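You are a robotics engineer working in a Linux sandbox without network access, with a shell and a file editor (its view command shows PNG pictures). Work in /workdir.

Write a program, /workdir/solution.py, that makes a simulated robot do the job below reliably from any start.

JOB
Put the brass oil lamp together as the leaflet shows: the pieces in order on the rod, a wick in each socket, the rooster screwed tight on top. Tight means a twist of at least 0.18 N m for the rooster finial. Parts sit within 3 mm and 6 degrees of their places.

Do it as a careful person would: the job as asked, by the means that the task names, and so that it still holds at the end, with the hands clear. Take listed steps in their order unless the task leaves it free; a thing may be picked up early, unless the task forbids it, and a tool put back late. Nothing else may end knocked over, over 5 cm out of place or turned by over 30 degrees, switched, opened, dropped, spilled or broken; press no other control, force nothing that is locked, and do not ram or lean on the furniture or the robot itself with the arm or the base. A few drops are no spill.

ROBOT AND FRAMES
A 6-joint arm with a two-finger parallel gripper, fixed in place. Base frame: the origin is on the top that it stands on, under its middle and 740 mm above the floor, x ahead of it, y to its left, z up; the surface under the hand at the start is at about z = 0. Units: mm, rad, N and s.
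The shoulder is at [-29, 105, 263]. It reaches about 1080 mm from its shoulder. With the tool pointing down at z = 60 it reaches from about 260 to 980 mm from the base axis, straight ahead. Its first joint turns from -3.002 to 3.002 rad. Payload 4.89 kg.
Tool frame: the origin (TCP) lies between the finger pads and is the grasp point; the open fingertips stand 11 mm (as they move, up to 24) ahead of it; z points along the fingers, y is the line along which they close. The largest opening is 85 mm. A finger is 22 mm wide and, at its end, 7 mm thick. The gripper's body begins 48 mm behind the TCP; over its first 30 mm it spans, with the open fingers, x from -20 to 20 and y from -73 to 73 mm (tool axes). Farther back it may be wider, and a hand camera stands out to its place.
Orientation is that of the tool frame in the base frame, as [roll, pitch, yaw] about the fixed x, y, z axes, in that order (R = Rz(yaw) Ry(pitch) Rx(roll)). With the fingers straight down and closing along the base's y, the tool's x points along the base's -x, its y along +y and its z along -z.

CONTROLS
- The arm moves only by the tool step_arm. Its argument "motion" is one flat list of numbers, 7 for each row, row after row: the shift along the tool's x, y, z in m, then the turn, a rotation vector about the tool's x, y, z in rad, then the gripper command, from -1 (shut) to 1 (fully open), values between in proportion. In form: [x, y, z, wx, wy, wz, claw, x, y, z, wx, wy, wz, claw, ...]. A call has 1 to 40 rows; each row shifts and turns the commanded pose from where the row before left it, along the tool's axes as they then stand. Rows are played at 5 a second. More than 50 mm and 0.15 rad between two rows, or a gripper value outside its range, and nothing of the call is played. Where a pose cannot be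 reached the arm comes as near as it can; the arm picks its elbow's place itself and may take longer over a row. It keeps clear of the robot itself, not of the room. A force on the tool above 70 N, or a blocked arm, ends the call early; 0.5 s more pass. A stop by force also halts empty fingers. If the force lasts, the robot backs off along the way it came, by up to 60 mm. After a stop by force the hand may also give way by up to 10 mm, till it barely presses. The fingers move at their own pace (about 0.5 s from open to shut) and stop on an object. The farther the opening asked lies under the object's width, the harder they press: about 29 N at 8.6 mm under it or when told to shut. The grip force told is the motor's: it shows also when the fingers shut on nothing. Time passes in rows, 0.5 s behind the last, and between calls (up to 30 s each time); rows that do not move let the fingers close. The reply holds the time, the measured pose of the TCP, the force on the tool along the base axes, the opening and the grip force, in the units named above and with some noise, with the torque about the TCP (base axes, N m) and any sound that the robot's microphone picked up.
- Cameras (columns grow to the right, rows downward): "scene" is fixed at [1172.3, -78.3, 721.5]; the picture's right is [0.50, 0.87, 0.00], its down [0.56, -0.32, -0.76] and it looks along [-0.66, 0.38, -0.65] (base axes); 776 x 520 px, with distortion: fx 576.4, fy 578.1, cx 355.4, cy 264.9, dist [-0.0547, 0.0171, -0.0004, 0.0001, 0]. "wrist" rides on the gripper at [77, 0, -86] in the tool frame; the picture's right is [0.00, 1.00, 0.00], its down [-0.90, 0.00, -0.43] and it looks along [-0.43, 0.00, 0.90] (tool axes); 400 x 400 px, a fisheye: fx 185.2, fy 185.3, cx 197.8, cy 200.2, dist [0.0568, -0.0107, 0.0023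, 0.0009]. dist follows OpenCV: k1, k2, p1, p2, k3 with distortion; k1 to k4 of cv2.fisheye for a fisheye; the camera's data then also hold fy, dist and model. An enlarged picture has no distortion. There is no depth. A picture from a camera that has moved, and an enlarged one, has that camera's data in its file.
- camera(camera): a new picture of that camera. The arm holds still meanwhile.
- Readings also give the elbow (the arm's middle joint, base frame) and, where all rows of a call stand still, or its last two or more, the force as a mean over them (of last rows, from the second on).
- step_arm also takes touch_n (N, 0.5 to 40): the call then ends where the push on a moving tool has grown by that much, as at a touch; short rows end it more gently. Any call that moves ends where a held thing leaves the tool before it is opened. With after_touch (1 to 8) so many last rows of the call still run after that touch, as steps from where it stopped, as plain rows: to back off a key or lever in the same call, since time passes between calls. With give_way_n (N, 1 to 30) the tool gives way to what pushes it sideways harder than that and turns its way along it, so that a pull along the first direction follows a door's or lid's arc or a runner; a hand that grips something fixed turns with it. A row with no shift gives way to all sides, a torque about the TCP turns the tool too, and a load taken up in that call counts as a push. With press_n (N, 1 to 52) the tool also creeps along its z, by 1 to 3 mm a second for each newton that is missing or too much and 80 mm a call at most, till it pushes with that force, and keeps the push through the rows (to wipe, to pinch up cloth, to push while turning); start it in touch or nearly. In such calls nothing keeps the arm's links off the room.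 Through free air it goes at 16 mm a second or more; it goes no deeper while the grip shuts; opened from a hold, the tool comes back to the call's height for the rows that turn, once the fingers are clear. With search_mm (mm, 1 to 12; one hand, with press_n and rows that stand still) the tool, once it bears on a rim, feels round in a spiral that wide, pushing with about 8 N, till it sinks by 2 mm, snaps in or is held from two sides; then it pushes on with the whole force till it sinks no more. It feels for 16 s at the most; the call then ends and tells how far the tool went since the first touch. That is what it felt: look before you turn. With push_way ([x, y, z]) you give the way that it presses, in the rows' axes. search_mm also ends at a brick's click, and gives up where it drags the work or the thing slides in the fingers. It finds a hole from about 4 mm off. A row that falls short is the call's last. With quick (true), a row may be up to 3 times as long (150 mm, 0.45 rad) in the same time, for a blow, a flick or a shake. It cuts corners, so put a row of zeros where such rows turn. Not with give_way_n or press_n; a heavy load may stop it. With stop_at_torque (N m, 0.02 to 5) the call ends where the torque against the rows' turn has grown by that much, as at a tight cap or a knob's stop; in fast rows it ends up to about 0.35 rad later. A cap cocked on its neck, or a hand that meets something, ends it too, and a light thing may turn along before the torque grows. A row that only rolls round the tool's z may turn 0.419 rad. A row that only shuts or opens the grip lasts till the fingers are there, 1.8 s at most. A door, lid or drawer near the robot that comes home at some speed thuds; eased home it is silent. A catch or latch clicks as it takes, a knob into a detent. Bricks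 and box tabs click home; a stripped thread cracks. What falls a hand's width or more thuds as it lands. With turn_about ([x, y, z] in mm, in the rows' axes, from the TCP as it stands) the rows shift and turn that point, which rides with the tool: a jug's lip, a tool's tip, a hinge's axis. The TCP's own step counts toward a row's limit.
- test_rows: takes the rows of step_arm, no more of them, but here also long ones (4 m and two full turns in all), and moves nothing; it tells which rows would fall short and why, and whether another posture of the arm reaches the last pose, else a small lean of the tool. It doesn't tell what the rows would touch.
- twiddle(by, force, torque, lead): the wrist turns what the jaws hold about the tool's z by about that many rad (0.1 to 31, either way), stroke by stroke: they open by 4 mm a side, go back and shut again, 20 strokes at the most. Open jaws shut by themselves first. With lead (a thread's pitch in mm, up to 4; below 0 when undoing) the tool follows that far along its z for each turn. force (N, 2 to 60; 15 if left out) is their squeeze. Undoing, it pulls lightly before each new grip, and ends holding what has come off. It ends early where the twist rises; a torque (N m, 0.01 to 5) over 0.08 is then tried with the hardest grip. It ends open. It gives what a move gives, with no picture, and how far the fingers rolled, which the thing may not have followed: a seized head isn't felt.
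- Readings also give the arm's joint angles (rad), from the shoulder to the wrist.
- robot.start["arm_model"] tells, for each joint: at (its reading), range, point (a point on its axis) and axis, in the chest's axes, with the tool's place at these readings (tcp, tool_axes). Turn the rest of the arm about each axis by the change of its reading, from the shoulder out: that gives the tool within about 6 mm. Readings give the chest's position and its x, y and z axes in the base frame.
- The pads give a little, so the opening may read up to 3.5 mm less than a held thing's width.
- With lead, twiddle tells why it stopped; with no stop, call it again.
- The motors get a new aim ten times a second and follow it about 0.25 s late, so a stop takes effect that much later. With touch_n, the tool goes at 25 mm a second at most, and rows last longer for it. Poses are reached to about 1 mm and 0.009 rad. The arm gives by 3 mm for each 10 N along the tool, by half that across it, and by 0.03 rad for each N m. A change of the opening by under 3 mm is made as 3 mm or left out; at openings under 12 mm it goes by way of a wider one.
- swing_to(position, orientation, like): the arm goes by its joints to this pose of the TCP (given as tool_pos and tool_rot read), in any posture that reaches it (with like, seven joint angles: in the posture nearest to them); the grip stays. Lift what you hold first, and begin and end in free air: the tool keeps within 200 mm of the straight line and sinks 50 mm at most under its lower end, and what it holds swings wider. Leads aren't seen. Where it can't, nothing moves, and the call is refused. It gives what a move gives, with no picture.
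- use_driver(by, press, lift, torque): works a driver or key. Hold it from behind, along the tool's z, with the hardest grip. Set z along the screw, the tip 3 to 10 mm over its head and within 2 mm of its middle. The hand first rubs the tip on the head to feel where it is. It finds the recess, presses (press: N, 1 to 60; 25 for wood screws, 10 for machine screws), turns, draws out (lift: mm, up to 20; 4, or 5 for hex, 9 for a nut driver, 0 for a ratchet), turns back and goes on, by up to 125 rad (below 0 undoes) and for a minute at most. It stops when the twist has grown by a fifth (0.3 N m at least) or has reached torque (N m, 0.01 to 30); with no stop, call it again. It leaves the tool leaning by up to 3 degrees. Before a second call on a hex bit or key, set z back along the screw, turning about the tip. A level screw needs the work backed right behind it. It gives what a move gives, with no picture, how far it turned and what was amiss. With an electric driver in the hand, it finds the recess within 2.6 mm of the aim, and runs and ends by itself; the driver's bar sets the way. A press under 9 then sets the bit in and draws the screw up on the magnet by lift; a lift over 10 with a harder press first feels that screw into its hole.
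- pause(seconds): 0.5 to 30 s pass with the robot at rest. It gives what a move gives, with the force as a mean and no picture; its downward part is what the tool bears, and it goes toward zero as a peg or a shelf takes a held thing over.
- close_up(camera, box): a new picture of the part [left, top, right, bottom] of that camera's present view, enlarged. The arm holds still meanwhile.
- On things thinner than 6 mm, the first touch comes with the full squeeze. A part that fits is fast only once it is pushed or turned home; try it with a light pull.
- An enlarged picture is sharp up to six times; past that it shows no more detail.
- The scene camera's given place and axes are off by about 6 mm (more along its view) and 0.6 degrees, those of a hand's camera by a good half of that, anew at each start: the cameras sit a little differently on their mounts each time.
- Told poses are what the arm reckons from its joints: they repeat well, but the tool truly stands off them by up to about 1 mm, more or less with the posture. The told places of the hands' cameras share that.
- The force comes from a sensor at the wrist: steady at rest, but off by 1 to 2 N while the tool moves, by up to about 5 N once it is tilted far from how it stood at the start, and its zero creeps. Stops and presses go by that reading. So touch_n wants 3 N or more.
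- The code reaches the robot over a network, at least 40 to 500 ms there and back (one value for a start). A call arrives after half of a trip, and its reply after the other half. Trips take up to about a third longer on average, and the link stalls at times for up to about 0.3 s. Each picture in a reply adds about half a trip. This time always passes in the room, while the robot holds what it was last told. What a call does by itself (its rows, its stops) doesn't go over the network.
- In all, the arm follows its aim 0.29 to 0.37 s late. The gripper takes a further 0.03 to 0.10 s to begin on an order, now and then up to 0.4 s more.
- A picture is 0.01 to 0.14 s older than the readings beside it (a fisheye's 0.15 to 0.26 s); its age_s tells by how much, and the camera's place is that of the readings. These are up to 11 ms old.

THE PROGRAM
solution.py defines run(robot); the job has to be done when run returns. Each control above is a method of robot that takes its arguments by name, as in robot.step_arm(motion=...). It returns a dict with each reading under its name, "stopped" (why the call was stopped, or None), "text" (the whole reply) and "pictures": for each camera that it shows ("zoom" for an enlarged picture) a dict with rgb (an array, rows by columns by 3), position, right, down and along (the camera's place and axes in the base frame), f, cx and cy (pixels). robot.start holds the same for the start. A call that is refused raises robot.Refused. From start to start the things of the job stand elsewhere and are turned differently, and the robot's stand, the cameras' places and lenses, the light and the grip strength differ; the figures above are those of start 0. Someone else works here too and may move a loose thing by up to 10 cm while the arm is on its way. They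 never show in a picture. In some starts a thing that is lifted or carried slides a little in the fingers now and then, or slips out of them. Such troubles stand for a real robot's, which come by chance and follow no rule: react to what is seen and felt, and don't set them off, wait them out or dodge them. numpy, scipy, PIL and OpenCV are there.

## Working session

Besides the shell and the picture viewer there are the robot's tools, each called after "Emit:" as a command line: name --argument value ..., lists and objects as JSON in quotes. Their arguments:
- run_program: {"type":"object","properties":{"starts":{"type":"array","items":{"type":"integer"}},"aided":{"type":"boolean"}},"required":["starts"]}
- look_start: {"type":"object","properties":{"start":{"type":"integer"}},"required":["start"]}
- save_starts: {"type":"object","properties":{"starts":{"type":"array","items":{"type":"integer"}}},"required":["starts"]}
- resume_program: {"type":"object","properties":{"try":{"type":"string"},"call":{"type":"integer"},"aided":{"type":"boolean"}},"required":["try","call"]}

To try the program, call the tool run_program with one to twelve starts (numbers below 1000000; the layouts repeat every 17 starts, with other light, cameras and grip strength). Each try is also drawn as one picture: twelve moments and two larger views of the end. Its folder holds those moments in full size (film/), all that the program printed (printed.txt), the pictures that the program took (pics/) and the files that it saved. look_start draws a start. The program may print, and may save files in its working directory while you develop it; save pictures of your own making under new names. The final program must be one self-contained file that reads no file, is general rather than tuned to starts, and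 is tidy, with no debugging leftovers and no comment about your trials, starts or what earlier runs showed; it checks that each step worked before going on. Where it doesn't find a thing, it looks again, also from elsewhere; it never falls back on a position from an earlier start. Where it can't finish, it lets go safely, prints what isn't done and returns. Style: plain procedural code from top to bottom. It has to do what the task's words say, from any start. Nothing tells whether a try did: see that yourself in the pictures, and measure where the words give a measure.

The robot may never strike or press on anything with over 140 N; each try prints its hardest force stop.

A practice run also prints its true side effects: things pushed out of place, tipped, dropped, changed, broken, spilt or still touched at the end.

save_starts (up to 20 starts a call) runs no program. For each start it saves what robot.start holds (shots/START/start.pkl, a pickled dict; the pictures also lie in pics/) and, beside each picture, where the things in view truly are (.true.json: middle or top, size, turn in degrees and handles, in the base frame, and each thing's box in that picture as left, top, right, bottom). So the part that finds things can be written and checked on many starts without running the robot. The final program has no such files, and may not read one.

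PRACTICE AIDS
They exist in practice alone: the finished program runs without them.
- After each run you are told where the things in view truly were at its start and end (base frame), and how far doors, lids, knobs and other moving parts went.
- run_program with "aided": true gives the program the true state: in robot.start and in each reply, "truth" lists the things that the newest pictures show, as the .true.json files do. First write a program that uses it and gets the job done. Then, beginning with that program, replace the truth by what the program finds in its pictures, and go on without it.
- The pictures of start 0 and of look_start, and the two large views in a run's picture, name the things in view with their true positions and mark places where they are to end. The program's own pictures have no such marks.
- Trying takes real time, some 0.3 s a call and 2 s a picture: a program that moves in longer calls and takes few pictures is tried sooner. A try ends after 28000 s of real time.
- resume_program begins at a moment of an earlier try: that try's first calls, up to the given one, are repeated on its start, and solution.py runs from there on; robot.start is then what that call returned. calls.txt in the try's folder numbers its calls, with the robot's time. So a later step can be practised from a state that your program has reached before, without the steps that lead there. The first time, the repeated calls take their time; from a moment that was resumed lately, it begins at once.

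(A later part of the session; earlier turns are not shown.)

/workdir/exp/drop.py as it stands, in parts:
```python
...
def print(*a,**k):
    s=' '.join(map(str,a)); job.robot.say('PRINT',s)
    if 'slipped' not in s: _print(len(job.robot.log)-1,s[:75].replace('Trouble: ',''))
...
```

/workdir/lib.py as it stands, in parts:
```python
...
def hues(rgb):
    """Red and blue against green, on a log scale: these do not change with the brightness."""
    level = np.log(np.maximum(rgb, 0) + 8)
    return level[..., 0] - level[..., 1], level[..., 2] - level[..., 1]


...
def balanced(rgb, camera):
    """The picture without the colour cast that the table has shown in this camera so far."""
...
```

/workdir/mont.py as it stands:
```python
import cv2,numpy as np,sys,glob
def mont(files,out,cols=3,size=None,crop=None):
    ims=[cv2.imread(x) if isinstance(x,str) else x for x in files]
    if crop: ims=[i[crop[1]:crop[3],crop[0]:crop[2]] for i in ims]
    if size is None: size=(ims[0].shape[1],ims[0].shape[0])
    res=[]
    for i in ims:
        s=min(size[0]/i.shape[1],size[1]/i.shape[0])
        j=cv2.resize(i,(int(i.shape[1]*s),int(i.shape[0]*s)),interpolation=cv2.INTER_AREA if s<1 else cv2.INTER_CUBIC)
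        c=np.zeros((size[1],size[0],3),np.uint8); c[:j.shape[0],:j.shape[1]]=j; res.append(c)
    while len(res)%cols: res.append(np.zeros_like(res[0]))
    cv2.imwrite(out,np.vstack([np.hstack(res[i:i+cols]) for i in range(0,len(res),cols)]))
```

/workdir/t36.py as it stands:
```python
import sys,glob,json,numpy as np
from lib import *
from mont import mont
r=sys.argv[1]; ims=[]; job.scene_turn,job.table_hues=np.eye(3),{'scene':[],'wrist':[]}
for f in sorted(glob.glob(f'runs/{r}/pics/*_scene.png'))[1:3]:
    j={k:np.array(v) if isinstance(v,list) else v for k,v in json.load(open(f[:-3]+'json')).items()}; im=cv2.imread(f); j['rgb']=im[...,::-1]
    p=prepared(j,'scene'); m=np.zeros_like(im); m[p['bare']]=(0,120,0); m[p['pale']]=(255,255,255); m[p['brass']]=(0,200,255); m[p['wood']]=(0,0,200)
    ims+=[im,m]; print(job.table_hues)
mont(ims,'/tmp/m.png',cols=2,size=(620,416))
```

View /tmp/m.png

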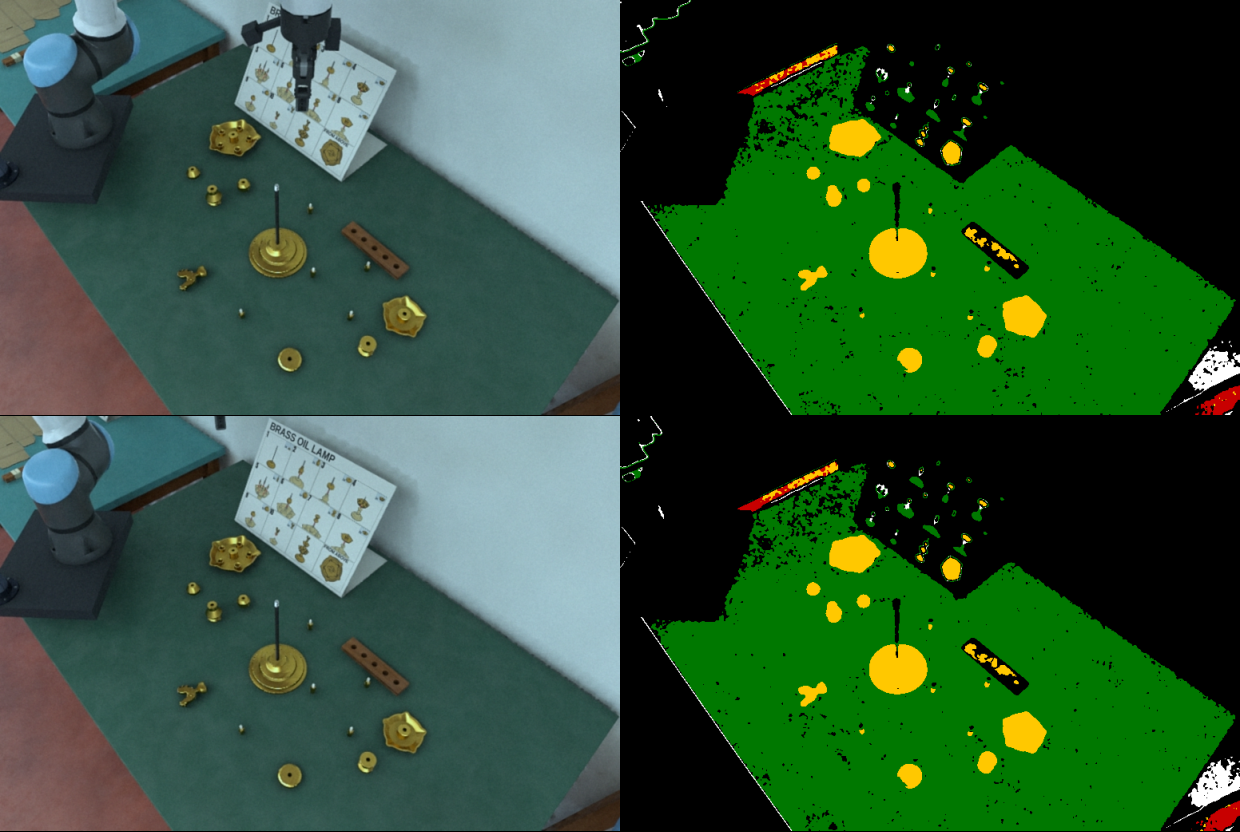

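```bash
cd /workdir
cat > t37.py <<'EOF'
import glob,json,numpy as np,pickle
from lib import *
def mode(rgb):
    red,blue=hues(cv2.blur(rgb.astype(np.float32),(7,7)))
    H,xe,ye=np.histogram2d(red.ravel(),blue.ravel(),100,[[-1,1],[-1,1]]); H=cv2.GaussianBlur(H,(0,0),1.5)
    i,j=np.unravel_index(H.argmax(),H.shape); c=np.array([xe[i],ye[j]])+0.01
    k=np.hypot(red-c[0],blue-c[1])<0.08
    return np.median(red[k]),np.median(blue[k]),k.mean(),np.median(rgb[k].sum(1))
if __name__=='__main__':
    S={};W={}
    for d in sorted(glob.glob('shots/*'))+sorted(glob.glob('runs/*')):
        n=int(d.split('/')[1].split('start')[-1])
        im=cv2.imread(d+'/pics/000_scene.png') if n not in S else None
        if im is not None and im.shape[1]==776: S[n]=(d,mode(im[130:390,194:582,::-1]))
        if n not in W:
            z=[f for f in sorted(glob.glob(d+'/pics/*_zoom.png'))[:40]]; z=[i for i in (cv2.imread(f) for f in z) if i.shape[1]==400]
            if len(z)>2 and int(d.split('/')[1][:3])>28: W[n]=(d,mode(z[1][...,::-1]))
    for name,X in (('scene',S),('wrist',W)):
        A=np.array([v[1] for v in X.values()]); N=np.array(list(X)); print(name,len(A)); print(np.percentile(A,[0,2,10,50,90,98,100],axis=0).round(2))
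        r,b=A[:,0],A[:,1]; out=~((r<-0.15)&(b<-0.05)&(b>-0.33)&(r-b>-0.31)); print('outside gate',[(int(n),*a[:3].round(2).tolist()) for n,a in zip(N[out],A[out])])
    pickle.dump((S,W),open('/tmp/hues.pkl','wb'))
EOF
python3 t37.py
```

```text
scene 172
[[-4.900e-01 -2.300e-01  4.100e-01  1.410e+02]
 [-3.400e-01 -2.000e-01  4.200e-01  1.680e+02]
 [-3.200e-01 -1.900e-01  4.800e-01  1.800e+02]
 [-2.900e-01 -1.600e-01  6.100e-01  2.005e+02]
 [-2.500e-01 -1.300e-01  6.900e-01  2.260e+02]
 [-2.000e-02 -2.000e-02  7.400e-01  4.795e+02]
 [ 0.000e+00  0.000e+00  8.000e-01  5.360e+02]]
outside gate [(1020, -0.02, 0.0, 0.45), (1032, -0.01, -0.02, 0.42), (5031, 0.0, -0.02, 0.57), (30009, -0.0, -0.01, 0.46), (3030, -0.03, 0.0, 0.47), (4013, -0.49, -0.09, 0.66)]
wrist 112
[[-3.600e-01 -2.100e-01  5.200e-01  1.480e+02]
 [-3.200e-01 -2.000e-01  6.300e-01  1.690e+02]
 [-3.000e-01 -1.800e-01  6.800e-01  1.890e+02]
 [-2.700e-01 -1.500e-01  7.100e-01  2.150e+02]
 [-2.300e-01 -1.200e-01  7.400e-01  2.359e+02]
 [-2.000e-01 -1.100e-01  7.500e-01  2.559e+02]
 [ 1.000e-02 -2.000e-02  7.600e-01  2.890e+02]]
outside gate [(3025, 0.01, -0.02, 0.52)]
```

```bash
cd /workdir && ls && cat build.sh && wc -l src/*.py && cat src/d_cam.py
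```

```text
__pycache__
base0.py
build.sh
cal1.py
cal2.py
cal3.py
cal4.py
cal5.py
cal6.py
cal7.py
cal8.py
calib.py
cfg.txt
e1.py
ed.py
ends.py
exp
kin.py
lastdish.py
lib.py
mont.py
off16.npy
pics
rect.py
rp.py
runs
shots
slips.py
solution.py
src
src_029
src_031
src_033
src_035
src_046
src_051
start0
sumr.py
t.sh
t1.py
t10.py
t11.py
t12.py
t13.py
t14.py
t15.py
t2.py
t20.py
t21.py
t22.py
t23.py
t24.py
t25.py
t26.py
t27.py
t3.py
t30.py
t31.py
t32.py
t33.py
t34.py
t35.py
t36.py
t37.py
t4.py
t5.py
t6.py
t7.py
t8.py
t9.py
tr.sh
tru.py
v
#!/bin/bash
cd /workdir; cat src/*.py "$@" > solution.py; python3 -m py_compile solution.py && wc -l solution.py
cat src/*.py > lib.py
   56 src/a_head.py
   98 src/b_geom.py
  120 src/c_shapes.py
  100 src/d_cam.py
  128 src/e_fit.py
  235 src/f_move.py
  269 src/g_look.py
  353 src/h_pick.py
  334 src/i_build.py
  112 src/j_screw.py
  100 src/z_run.py
 1905 total
# ---------------------------------------------------------------- cameras

def camera_axes(pic):
    return np.column_stack([pic['right'], pic['down'], pic['along']])


def project(pic, points):
    """Pixels of points of the base frame."""
    local = (points - pic['position']) @ camera_axes(pic)
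    flat = local[..., :2] / np.maximum(local[..., 2:], 1.0)
    if 'dist' in pic:
        k, r = pic['dist'], np.linalg.norm(flat, axis=-1, keepdims=True) + 1e-9
        if pic['model'] == 'fisheye':
            t = np.arctan(r)
            flat = flat * t * (1 + k[0] * t ** 2 + k[1] * t ** 4 + k[2] * t ** 6 + k[3] * t ** 8) / r
        else:
            r = np.minimum(r, 1.2)
            flat = flat * (1 + k[0] * r ** 2 + k[1] * r ** 4)
    return flat * [pic['f'], pic.get('fy', pic['f'])] + [pic['cx'], pic['cy']]


def on_plane(pic, pixels, height):
    """Where the rays through pixels of a scene picture or a close-up meet a level plane."""
    flat = (pixels - np.array([pic['cx'], pic['cy']])) / [pic['f'], pic.get('fy', pic['f'])]
    if 'dist' in pic:
        square = (flat ** 2).sum(-1, keepdims=True)
        flat = flat / (1 + pic['dist'][0] * square + pic['dist'][1] * square ** 2)
    ray = flat[..., :1] * pic['right'] + flat[..., 1:] * pic['down'] + pic['along']
    return pic['position'] + ray * (height - pic['position'][2]) / np.minimum(ray[..., 2:], -0.02)


def pixels_per_mm(pic, point):
    return pic['f'] / max((point - pic['position']) @ pic['along'], 40)


def in_picture(pic, pixels, border=0):
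    size = np.array(pic['rgb'].shape[1::-1])
    return ((pixels >= border) & (pixels <= size - 1 - border)).all(-1)


def hues(rgb):
    """Red and blue against green, on a log scale: these do not change with the brightness."""
    level = np.log(np.maximum(rgb, 0) + 8)
    return level[..., 0] - level[..., 1], level[..., 2] - level[..., 1]


def disc(radius):
    return cv2.getStructuringElement(cv2.MORPH_ELLIPSE, (2 * int(radius) + 1,) * 2)


def balanced(rgb, camera):
    """The picture without the colour cast that the table has shown in this camera so far."""
    red, blue = hues(cv2.blur(rgb, (7, 7)))
    green = (red < -0.13) & (blue < -0.03) & (blue > -0.35) & (red - blue > -0.33)
    if green.mean() > 0.03:
        job.table_hues[camera].append([np.median(red[green]), np.median(blue[green])])
    red_gain, blue_gain = np.exp(TABLE_HUES - np.median(job.table_hues[camera] or [TABLE_HUES], 0))
    return rgb * np.float32([red_gain, 1, blue_gain])


def prepared(pic, camera):
    """The picture, with its camera's corrected data and with masks.

    These tell what is brass, bare work table, pale wall or leaflet, and the wood of the wick rack.
    """
    rgb = balanced(pic['rgb'].astype(np.float32), camera)
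    soft = cv2.GaussianBlur(rgb, (0, 0), 1.0)
    red, blue = hues(soft)
    brass = (blue < -0.38) & (blue + 1.2 * red < -0.05)
    lens = wrist_lens() if camera == 'wrist' else {key: job.scene_turn @ pic[key] for key in ('right', 'down', 'along')}
    return dict(pic, **lens, camera=camera, smooth=cv2.GaussianBlur(rgb, (0, 0), 0.6), brass=brass,
                bare=(red < -0.06) & (blue < (0.1 if camera == 'wrist' else -0.07)) & ~brass,
                pale=(abs(red - 0.03) < 0.11) & (abs(blue + 0.03) < 0.14) & (soft.sum(2) > 180),
                wood=(red > 0.3) & (blue < -0.2) & ~brass)


def wrist_lens():
    """The hand camera's data where the hand is now."""
    axes = job.axes @ job.wrist_axes
    return dict(position=job.place + job.axes @ job.wrist_place, right=axes[:, 0], down=axes[:, 1], along=axes[:, 2])


def close_up(camera, points, spare=0.0):
    """An enlarged picture that takes in the points, with some mm to spare around them."""
    lens = dict(job.wrist, **wrist_lens()) if camera == 'wrist' else job.scene
    size = np.array(lens['rgb'].shape[1::-1])
    pixels = project(lens, points)
    low, high = pixels.min(0), pixels.max(0)
    rim = spare * lens['f'] / np.linalg.norm(points.mean(0) - lens['position'])
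    half = size * np.clip((((high - low) / 2 + rim) / size).max(), 1 / 12, 0.25)
    middle = np.clip((low + high) / 2, half, size - half)
    box = [int(round(v)) for v in (*(middle - half), *(middle + half))]
    pic = job.robot.close_up(camera=camera, box=box)['pictures']['zoom']
    if camera == 'wrist':
        job.axes = Rotation.from_matrix(camera_axes(pic) @ job.told_axes.T).as_matrix()
        job.place = pic['position'] - job.axes @ job.told_place
    job.view = prepared(pic, camera)
    return job.view
```

```bash
cd /workdir && cat t37.py; cat t36.py
```

```text
import glob,json,numpy as np,pickle
from lib import *
def mode(rgb):
    red,blue=hues(cv2.blur(rgb.astype(np.float32),(7,7)))
    H,xe,ye=np.histogram2d(red.ravel(),blue.ravel(),100,[[-1,1],[-1,1]]); H=cv2.GaussianBlur(H,(0,0),1.5)
    i,j=np.unravel_index(H.argmax(),H.shape); c=np.array([xe[i],ye[j]])+0.01
    k=np.hypot(red-c[0],blue-c[1])<0.08
    return np.median(red[k]),np.median(blue[k]),k.mean(),np.median(rgb[k].sum(1))
if __name__=='__main__':
    S={};W={}
    for d in sorted(glob.glob('shots/*'))+sorted(glob.glob('runs/*')):
        n=int(d.split('/')[1].split('start')[-1])
        im=cv2.imread(d+'/pics/000_scene.png') if n not in S else None
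        if im is not None and im.shape[1]==776: S[n]=(d,mode(im[130:390,194:582,::-1]))
        if n not in W:
            z=[f for f in sorted(glob.glob(d+'/pics/*_zoom.png'))[:40]]; z=[i for i in (cv2.imread(f) for f in z) if i.shape[1]==400]
            if len(z)>2 and int(d.split('/')[1][:3])>28: W[n]=(d,mode(z[1][...,::-1]))
    for name,X in (('scene',S),('wrist',W)):
        A=np.array([v[1] for v in X.values()]); N=np.array(list(X)); print(name,len(A)); print(np.percentile(A,[0,2,10,50,90,98,100],axis=0).round(2))
        r,b=A[:,0],A[:,1]; out=~((r<-0.15)&(b<-0.05)&(b>-0.33)&(r-b>-0.31)); print('outside gate',[(int(n),*a[:3].round(2).tolist()) for n,a in zip(N[out],A[out])])
    pickle.dump((S,W),open('/tmp/hues.pkl','wb'))
import sys,glob,json,numpy as np
from lib import *
from mont import mont
r=sys.argv[1]; ims=[]; job.scene_turn,job.table_hues=np.eye(3),{'scene':[],'wrist':[]}
for f in sorted(glob.glob(f'runs/{r}/pics/*_scene.png'))[1:3]:
    j={k:np.array(v) if isinstance(v,list) else v for k,v in json.load(open(f[:-3]+'json')).items()}; im=cv2.imread(f); j['rgb']=im[...,::-1]
    p=prepared(j,'scene'); m=np.zeros_like(im); m[p['bare']]=(0,120,0); m[p['pale']]=(255,255,255); m[p['brass']]=(0,200,255); m[p['wood']]=(0,0,200)
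    ims+=[im,m]; print(job.table_hues)
mont(ims,'/tmp/m.png',cols=2,size=(620,416))
```

```bash
cd /workdir && cat src/a_head.py src/b_geom.py src/c_shapes.py src/e_fit.py
```

```text
"""Assemble the brass oil lamp: pieces on the rod, wicks in the sockets, rooster screwed on top.

Lengths are in mm and angles in rad.  A pose of the hand is [x, y, z, azimuth, tilt]: the fingers
close along a level line, the hand camera lies toward the azimuth, and a positive tilt leans the
hand that way.  A shape is a list of convex point sets in the frame of its thing.
"""
from types import SimpleNamespace

import cv2
import numpy as np
from scipy.spatial.transform import Rotation

UP = np.array([0.0, 0.0, 1.0])
FIFTH = 2 * np.pi / 5

# The arm and its stand.
BASE_AXIS = np.array([60.0, 0.0])
SHOULDER_HEIGHT, UPPER_ARM, FOREARM, SIDE_OFFSET, WRIST_LINK, HAND_LENGTH = 263, 425, 392, 134, 100, 242
JOINT_LOW = np.array([-2.9, -1.25, 0.16, -1.0, 0.35, -2.98])
JOINT_HIGH = np.array([2.1, 1.85, 2.78, 4.2, 2.79, 2.98])
STAND = [(x, y, 55, 105) for x in (-95, 10, 115) for y in (-185, -115, -45, 25, 95)]
STAND += [(60, 0, 80, 330), (-85, -175, 45, 1500)]
FULL_OPENING = 85.0
SHUT = 0.0
TOUCH = 5.0                                  # N of push that end a careful move
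HOVER = 12.0                                 # gap between a held piece and the rod's tip while looking
RISES = (120, 70, 35, 16, 0)                 # heights over a grip by which the hand comes down
BACK_OFF = 45.0                              # way that the opened fingers draw back along their length
LEAN, LOW_TILT = 0.73, -1.01                 # tilts of the hand that takes a lying thing and that stands it up
BENT_ELBOW = 0.8                             # bend that leaves the arm some reach to spare
FETCH_TILTS = 0.04 * np.arange(-19, 19)
FOOT_SHIFT = 40.0                            # how far the foot is slid aside where it is in the way
FORK, WIDE = 15.0, 72.0                      # openings that turn the rooster loosely, and that turn round it
TIGHT, FIRM = 0.3, 0.23                      # N m of twist that are aimed at, and that do if it rises no more
AZIMUTHS = np.arange(36) * 2 * np.pi / 36
DISH_YAWS = np.arange(6) * FIFTH / 6

# The map of the wall and the leaflet: half its width, and its cells.
MAP_SPAN, MAP_CELL = 1400, 10
LEAFLET_HEIGHT, LEAFLET_LEAN = 270.0, 0.43
TABLE_HUES = np.array([-0.28, -0.145])       # of the green table in white light

job = SimpleNamespace()


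class Trouble(Exception):
    """A step did not work; the text says what was seen or felt."""


class Dropped(Trouble):
    """What the fingers held has left them."""


MISHAPS = (Trouble, ValueError, IndexError, cv2.error)       # the last three: a picture that shows nothing to work on


# ---------------------------------------------------------------- geometry

def wrap(angle, period=2 * np.pi):
    return (angle + period / 2) % period - period / 2


def heading(azimuth):
    return np.stack([np.cos(azimuth), np.sin(azimuth), 0.0 * azimuth], -1)


def azimuth_of(vector):
    return np.arctan2(vector[..., 1], vector[..., 0])


def turned(rotation_vector):
    return Rotation.from_rotvec(rotation_vector).as_matrix()


def tool_axes(pose):
    """The tool's axes, as columns, for one pose or many."""
    level, tilt = heading(pose[..., 3]), pose[..., 4:5]
    x = level * np.cos(tilt) - UP * np.sin(tilt)
    z = -level * np.sin(tilt) - UP * np.cos(tilt)
    return np.stack([x, np.cross(z, x), z], -1)


def shifted(pose, shift):
    return np.r_[pose[:3] + shift, pose[3:]]


def fingertip_reach(opening):
    """How far the fingertips stand ahead of the TCP."""
    return np.sqrt(57.0 ** 2 - (opening / 2 - 6.4) ** 2) - 33.0


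def pad_corner(opening, side=1):
    """The middle between the pads' front corners on the camera's side (1) or the other (-1)."""
    return np.array([10.5 * side, 0.0, fingertip_reach(opening) - 0.5])


def pose_with(tool_point, place, azimuth, tilt):
    """The pose that brings a point of the tool frame to a place."""
    pose = np.r_[place, azimuth, tilt]
    return shifted(pose, -tool_axes(pose) @ tool_point)


def solve_arm(poses):
    """Joint angles for the poses, and each link's ends, radius and number of covering balls."""
    axes = tool_axes(poses)
    x, z = axes[:, :, 0], axes[:, :, 2]
    wrist = poses[:, :3] - HAND_LENGTH * z
    out = wrist[:, :2] - BASE_AXIS
    q1 = azimuth_of(out) - np.arcsin(np.minimum(SIDE_OFFSET / np.linalg.norm(out, axis=1), 1))
    ahead = heading(q1)
    side = np.cross(UP, ahead)
    link = np.cross(z, side)
    link /= np.linalg.norm(link, axis=1)[:, None]
    base = np.r_[BASE_AXIS, SHOULDER_HEIGHT]
    knuckle = wrist - WRIST_LINK * link
    far, high = ((knuckle - base) * ahead).sum(1), knuckle[:, 2] - SHOULDER_HEIGHT
    bend = (far ** 2 + high ** 2 - UPPER_ARM ** 2 - FOREARM ** 2) / (2 * UPPER_ARM * FOREARM)
    q3 = np.arccos(np.clip(bend, -1, 1))
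    q2 = np.arctan2(far, high) - np.arctan2(FOREARM * np.sin(q3), UPPER_ARM + FOREARM * np.cos(q3))
    q4 = q2 + q3 + np.arctan2(link[:, 2], (link * ahead).sum(1))
    q5 = np.arccos((z * side).sum(1))
    q6 = np.arctan2(-(x * np.cross(z, link)).sum(1), -(x * link).sum(1))
    elbow = base + UPPER_ARM * (ahead * np.sin(q2)[:, None] + UP * np.cos(q2)[:, None])
    links = [(wrist - 20 * z, wrist + 95 * z, 46, 4), (knuckle - 20 * link, wrist, 44, 5),
             (knuckle - 150 * side, knuckle, 44, 6), (elbow + 8 * side, knuckle - (SIDE_OFFSET - 8) * side, 68, 11),
             ((base + elbow) / 2 + SIDE_OFFSET * side, elbow + SIDE_OFFSET * side, 80, 5)]
    return np.stack([q1, q2, q3, q4, q5, q6], 1), links


def hand_balls(opening):
    """Balls [x, y, z, radius] in the tool frame that cover the hand; the first 16 are the fingers."""
    half, tip = opening / 2, fingertip_reach(opening)
    balls = [(x, s * (half + 7), tip - back, 7.5) for s in (-1, 1) for x in (-5, 5) for back in (6, 16, 27, 38)]
    for share in np.linspace(0, 1, 4):
        y = (half + 17) * (1 - share) + (44 + half / 3) * share
        balls += [(0, s * y, (tip - 48) * (1 - share) - 78 * share, 19) for s in (-1, 1)]
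    balls += [(0, y, -70, 25) for y in (-20, 20)] + [(0, 0, -118, 45)]
    balls += [(-40, y, z, 18) for y in (-8, 8) for z in (-96, -112)] + [(81, 0, -97, 21), (54, 0, -115, 14)]
    return np.array(balls, float)


def robot_balls(poses, opening, load):
    """Middles and radii of balls that cover hand, load, wrist and (the last 16) the arm, and the joint angles."""
    joints, links = solve_arm(poses)
    hand = np.vstack([hand_balls(opening), load])
    middles = [poses[:, None, :3] + np.einsum('nij,mj->nmi', tool_axes(poses), hand[:, :3])]
    radii = [hand[:, 3]]
    for first, last, radius, count in links:
        share = np.linspace(0, 1, count)[None, :, None]
        middles.append(first[:, None] * (1 - share) + last[:, None] * share)
        radii.append(np.full(count, radius))
    return np.hstack(middles), np.concatenate(radii), joints


# ---------------------------------------------------------------- the lamp's parts

def ring(radius, height, count=48):
    return radius * heading(np.arange(count) * 2 * np.pi / count) + height * UP


def lathe(*profiles):
    """One convex part for each list of (radius, height)."""
    return [np.vstack([ring(*point) for point in profile]) for profile in profiles]


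def five_times(points):
    return [points @ turned(k * FIFTH * UP).T for k in range(5)]


def make_kind(name, solid, lines=(), period=0.0, grip=None, tilts=(0.66, 0.75), leans=(), lying_grip=None):
    """A kind of thing: its shape, the lines on its top, and the turn after which it looks the same (0 if round).

    grip is the width that the fingers take when it stands, and the height of the pads' low corners.
    tilts are those of the hand then; a strong tilt lets the rod pass beside the hand.
    leans are the angles of its axis from the upright at which it can lie.
    lying_grip is the width that they take then, and the corners' place along its axis and under it.
    """
    points = np.vstack(solid)
    rests = [turned([-lean, 0, 0]) @ turned(flip * UP) for lean in (0, *leans)
             for flip in ([0, np.pi] if lean and period else [0])]
    return SimpleNamespace(name=name, solid=solid, lines=list(lines), period=period, rests=rests, grip=grip,
                           tilts=tilts, lying_grip=lying_grip, points=points, height=points[:, 2].max(), seat=0.0)


def bead(name, profiles, **handling):
    top = profiles[-1][-1]
    return make_kind(name, lathe(*profiles), [ring(*top), ring(BORE, top[1])], **handling)


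def dish(name, bowl, spout, height, sockets=()):
    spout = np.array(spout, float)
    solid = lathe(bowl, [(13, 3), (13, height - 1), (12, height)]) + five_times(np.vstack([spout, spout * [1, -1, 1]]))
    return make_kind(name, solid, [ring(12.1, height), ring(BORE, height), *sockets], FIFTH,
                     grip=(26, 6.7), leans=(0.2, 0.45))


def rooster_solid():
    """A round nut under flat plates: leg, body, neck, head, beak and tail."""
    plates = [[(-4, 16), (-4, 25), (2.5, 25), (3.6, 16)],
              [(-4, 24.7), (-13.2, 28.7), (-18, 37.9), (-1.2, 42.4),
               (5.9, 43.5), (14.5, 37.4), (10.6, 29.3), (2.5, 25)],
              [(-18, 37.9), (-18.1, 51.5), (-7.7, 47.8), (-1.2, 42.4)],
              [(-18.1, 51.5), (-20.7, 62.8), (-15.7, 65.9), (-11.1, 63.6), (-7.7, 47.8)],
              [(-18.1, 52.5), (-25.5, 55.8), (-20, 58.6)],
              [(5.9, 43.5), (9.2, 54.5), (16.2, 60.2), (23.8, 58.7), (27.4, 51.6), (21.2, 34.7), (14.5, 37.4)]]
    body = [np.array([(x, y, z) for x, z in plate for y in (-4.9, 4.9)]) for plate in plates]
    return lathe([(12.1, 0), (13, 1.7), (13, 12.4), (7.3, 16.8)]) + body


def pad_lines(opening):
    """The edges of the finger pads that the hand camera sees, in the tool frame."""
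    half, tip, lines = opening / 2, fingertip_reach(opening), []
    for side in (-1, 1):
        face = [(12.05, side * (half + y), tip - z) for y, z in ((1.57, 4.3), (6.6, 4.3), (6.6, 38.4), (1.57, 38.4))]
        edge = [(x, side * half, tip - z) for x, z in ((9.76, 1.06), (-9.76, 1.06), (-9.76, 35))]
        lines += [np.array(face), np.array(edge[:2]), np.array(edge[1:])]
    return lines


BORE, ROD_RADIUS, ROD_TOP = 4.5, 4.0, 239.0
SOCKET, SOCKET_TOP = np.array([42.7, 0.0, 3.0]), 13.0
FOOT = make_kind('lamp', lathe([(66, 0), (66, 5), (58.2, 12), (43.6, 19.4)], [(41, 21), (25.6, 27.2)],
                               [(25.6, 27.2), (16, 35)], [(19.2, 36.6), (19.2, 40)]), grip=(8, 45))
TALL_BALUSTER = bead('tall baluster', [[(17, 0), (17, 3.6), (13, 7.2)], [(13, 8.7), (21, 19.7), (11.6, 36)],
                                       [(11.6, 36), (11.5, 48)]],
                     grip=(23, 37.2), leans=(1.37, 1.9), lying_grip=(42, 23, 12))
COLLAR = bead('flat collar', [[(19.6, 0), (23, 2.2), (23, 10.8), (19.3, 13)]],
              grip=(46, 2.4), leans=(1.57,), lying_grip=(46, 17, 14))
BALL = bead('ball bead', [[(11.2, 0), (16.1, 6), (17.1, 13), (16.1, 20), (11, 26)]],
            grip=(34, 3.7), leans=(1.57,), lying_grip=(34, 19, 13))
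WAISTED_BALUSTER = bead('waisted baluster', [[(16, 0), (16, 3.7), (9.6, 8.5)], [(9.6, 8.5), (9.6, 23)],
                                             [(9.6, 23), (16, 28.3), (16, 32)]],
                        grip=(32, 2.4), leans=(1.57,), lying_grip=(32, 31, 10))
CONE = bead('cone bead', [[(18, 0), (18.1, 7.9), (9.5, 20)]],
            grip=(36, 2.4), tilts=(0.0, 0.15), leans=(2.19, 1.57, 3.14), lying_grip=(36, 14, 13))
LARGE_DISH = dish('large dish', [(50, 0), (64.7, 16.7), (63, 17.4)],
                  [(75.4, 0.9, 16.7), (73.7, 5.1, 16.8), (63.3, 15.2, 16.8), (49.8, 3.6, 0)], 27,
                  five_times(ring(8.6, SOCKET_TOP, 24) + SOCKET * [1, 1, 0]))
SMALL_DISH = dish('small dish', [(30.2, 0), (41.3, 11.9), (39.8, 12.4)],
                  [(48, 0.6, 11.9), (47, 3.3, 12), (40.6, 9.8, 12), (30, 2.3, 0)], 23)
WICK = make_kind('wick', lathe([(4.9, 0), (6, 1.4), (6, 21.1), (3.5, 24.1)]), [ring(3.5, 24.1)],
                 grip=(12, 12.6), tilts=(0.35, 0.5, 0.66), leans=(1.57,), lying_grip=(12, 18, 4))
WICK_TIP = np.vstack([ring(1.0, WICK.height + rise, 6) for rise in (2.5, 4.5, 6.5, 8.5)])
ROOSTER = make_kind('rooster', rooster_solid(), period=2 * np.pi,
                    grip=(10, 24), tilts=(0.0,), leans=(1.73,), lying_grip=(26, 19.5, 7.7))
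PIECES = [TALL_BALUSTER, COLLAR, LARGE_DISH, BALL, WAISTED_BALUSTER, SMALL_DISH, CONE]
KINDS = [*PIECES, WICK, ROOSTER]
for under, upon in zip([FOOT, *PIECES], [*PIECES, ROOSTER]):
    upon.seat = under.seat + under.height


def placed(parts, place, axes):
    return [place + part @ axes.T for part in parts]


def lamp_with(pieces):
    """The kind of the lamp with these pieces on its rod; the wicks count with the large dish."""
    solid = [part + piece.seat * UP for piece in [FOOT, *pieces] for part in piece.solid]
    if LARGE_DISH not in pieces:
        return make_kind('lamp', solid)
    return make_kind('lamp', solid + five_times(WICK.points + SOCKET + LARGE_DISH.seat * UP), period=FIFTH)


def make_thing(kind, place, axes, worth=1.0):
    """A thing where it was seen, how surely, and upright cylinders [x, y, radius, top] that cover it."""
    parts = placed(kind.solid, place, axes)
    cylinders = [(*place[:2], ROD_RADIUS + 1, ROD_TOP + 1)] if kind.name == 'lamp' else []
    for part in parts:
        middle, radius = cv2.minEnclosingCircle(part[:, :2].astype(np.float32))
        cylinders.append((*middle, radius, part[:, 2].max() + (11 if kind is WICK else 0)))
    return SimpleNamespace(kind=kind, place=place, axes=axes, parts=parts, cylinders=cylinders,
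                           middle=np.vstack(parts).mean(0), worth=worth)


# ---------------------------------------------------------------- fitting shapes to pictures

def silhouette(pic, parts):
    mask = np.zeros(pic['rgb'].shape[:2], np.uint8)
    for part in parts:
        pixels = np.clip(project(pic, part), -4000, 4000)
        cv2.fillConvexPoly(mask, cv2.convexHull(np.round(pixels * 16).astype(np.int32)), 1, shift=4)
    return mask


def sample(image, pixels):
    """The image's values at a table of pixels."""
    return cv2.remap(image, pixels.astype(np.float32), None, cv2.INTER_LINEAR, borderMode=cv2.BORDER_REPLICATE)


def share_of(colour, points):
    """The share of the points at which the last close-up shows a colour."""
    return sample(job.view[colour].astype(np.uint8), project(job.view, points)[None]).mean()


def trace(pic, loop):
    """Evenly spaced points on a closed line, and its normals in the picture."""
    pixels = project(pic, loop)
    edges = np.roll(pixels, -1, 0) - pixels
    lengths = np.linalg.norm(edges, axis=1) + 1e-9
    ends = np.cumsum(lengths)
    spots = np.arange(ends[-1] % 3 / 2, ends[-1], max(3, ends[-1] / 400))
    k = np.searchsorted(ends, spots)
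    rest = ((ends[k] - spots) / lengths[k])[:, None]
    return loop[k] * rest + np.roll(loop, -1, 0)[k] * (1 - rest), edges[k, ::-1] * [1, -1] / lengths[k, None]


def outline(pic, parts):
    """Points on the outline of the parts as the picture sees them, and its outward normals."""
    hulls = [part[cv2.convexHull(project(pic, part).astype(np.float32), returnPoints=False)[:, 0]] for part in parts]
    points, normals = (np.vstack(column) for column in zip(*(trace(pic, hull) for hull in hulls)))
    free = sample(silhouette(pic, parts), (project(pic, points) + 1.6 * normals)[None])[0] == 0
    return points[free], normals[free]


def find_edges(image, pixels, normals, reach, brass):
    """How far along each normal the best edge lies, and how clear it is, from 0 to 1."""
    steps = np.arange(-reach - 2, reach + 2.1, 0.5)
    along = normals[:, ::-1] * [1, -1]
    lines = pixels[:, None] + steps[None, :, None] * normals[:, None]
    colours = sum(sample(image, lines + side * along[:, None]) for side in (-1, 0, 1)) / 3
    change = np.linalg.norm(colours[:, 5:-3] - colours[:, 3:-5], axis=2)
    contrast = change / (change + 0.06 * colours[:, 4:-4].sum(2) + 3)
    score = contrast * np.exp(-0.4 * (steps[4:-4] / reach) ** 2)
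    if brass:
        warmth = np.minimum(np.subtract(*hues(colours)), 0.55)
        score *= 0.2 + 0.8 * np.clip((warmth[:, :-8] - warmth[:, 8:]) / 0.27, 0, 1)
    peak = (change[:, 1:-1] >= change[:, 2:]) & (change[:, 1:-1] >= change[:, :-2])
    score = score[:, 1:-1] * peak
    rows, best = np.arange(len(pixels)), score.argmax(1)
    before, at, after = (change[rows, best + k] for k in range(3))
    between = 0.25 * (before - after) / np.minimum(before - 2 * at + after, -1e-6)
    return steps[5:-5][best] + np.clip(between, -0.25, 0.25), np.clip(score[rows, best] / 0.3, 0, 1)


def visible_edges(pic, kind, place, axes):
    """The edges of a thing that the picture can show: points, normals, and whether brass ends there."""
    edges = [(*outline(pic, placed(kind.solid, place, axes)), True)] if kind.solid else []
    eye = axes.T @ (pic['position'] - place)
    lines = [line for line in kind.lines if not kind.solid or eye[2] - line[0, 2] > 0.1 * np.linalg.norm(eye)]
    edges += [(*trace(pic, line), False) for line in placed(lines, place, axes)]
    inside = [in_picture(pic, project(pic, points), 3) for points, _, _ in edges]
    return [(points[k], normals[k], brass) for (points, normals, brass), k in zip(edges, inside) if k.any()]


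def freedom_of(shifts=(), turns=()):
    return np.array([np.r_[shift, 0, 0, 0] for shift in shifts] + [np.r_[0, 0, 0, turn] for turn in turns])


def fit(pic, kind, place, axes, freedom, slack=3.0):
    """Move a shape onto the edges in a picture, which lie up to slack mm off at first.

    Each row of freedom is a shift and a turn in the base frame by which the thing may well be off.
    Gives the place, the axes, and the share of the shape's edges that then lie on a clear edge.
    """
    image = pic['smooth']
    start_place, start_axes, amounts, share = place, axes, np.zeros(len(freedom)), 0.0
    for reach in np.round(np.geomspace(max(slack * pixels_per_mm(pic, place), 3), 1.6, 6)):
        slopes, offsets, weights = [], [], []
        for points, normals, brass in visible_edges(pic, kind, place, axes):
            pixels = project(pic, points)
            offset, weight = find_edges(image, pixels, normals, reach, brass)
            moves = freedom[:, None, :3] + np.cross(freedom[:, None, 3:], points - place)
            slopes.append(((project(pic, points + 0.01 * moves) - pixels) * normals).sum(2).T / 0.01)
            offsets.append(offset)
            weights.append(weight)
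        if not slopes:
            return place, axes, 0.0
        slope, offset, weight = np.vstack(slopes), np.concatenate(offsets), np.concatenate(weights)
        step = np.zeros(len(freedom))
        for scale in (reach, reach / 2, reach / 4, reach / 4):
            trust = 0.3 * weight / (1 + ((offset - slope @ step) / max(scale, 1)) ** 2) ** 2
            normal = slope.T @ (slope * trust[:, None]) + np.eye(len(freedom))
            step = np.linalg.solve(normal, slope.T @ (trust * offset) - amounts)
        amounts += step
        change = amounts @ freedom
        place, axes = start_place + change[:3], turned(change[3:]) @ start_axes
        share = np.mean((np.abs(offset - slope @ step) < 1.0) * np.clip(2 * weight - 0.2, 0, 1))
    return place, axes, share


def match(pic, evidence, kind, place, axes, span):
    """Slide a shape's silhouette by up to span over evidence that is 1 on brass and -1 off it.

    Gives how well it then agrees, in square mm and as a share of its size, and its place.
    """
    parts = placed(kind.solid, place, axes)
    points = np.vstack(parts)
    middle, pixels = points.mean(0), project(pic, points)
    scale = pixels_per_mm(pic, middle)
    rim, pad = int(3 * scale) + 1, int(span * scale) + 1
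    corner = np.floor(pixels.min(0)) - rim
    size = np.minimum(np.ceil(pixels.max(0) - corner) + rim, 1200).astype(int)
    canvas = dict(pic, cx=pic['cx'] - corner[0], cy=pic['cy'] - corner[1], rgb=np.empty((size[1], size[0], 0)))
    inside = silhouette(canvas, parts).astype(np.float32)
    template = 1.6 * inside - 0.6 * cv2.dilate(inside, disc(rim))
    shift = np.array([[1, 0, pad - corner[0]], [0, 1, pad - corner[1]]])
    window = cv2.warpAffine(evidence, shift, tuple(size + 2 * pad), flags=cv2.INTER_NEAREST)
    _, best, _, spot = cv2.minMaxLoc(cv2.matchTemplate(window, template, cv2.TM_CCORR))
    moved = on_plane(pic, project(pic, middle) + spot - pad, middle[2]) - middle
    return best / scale ** 2, best / np.abs(template).sum(), place + moved
```

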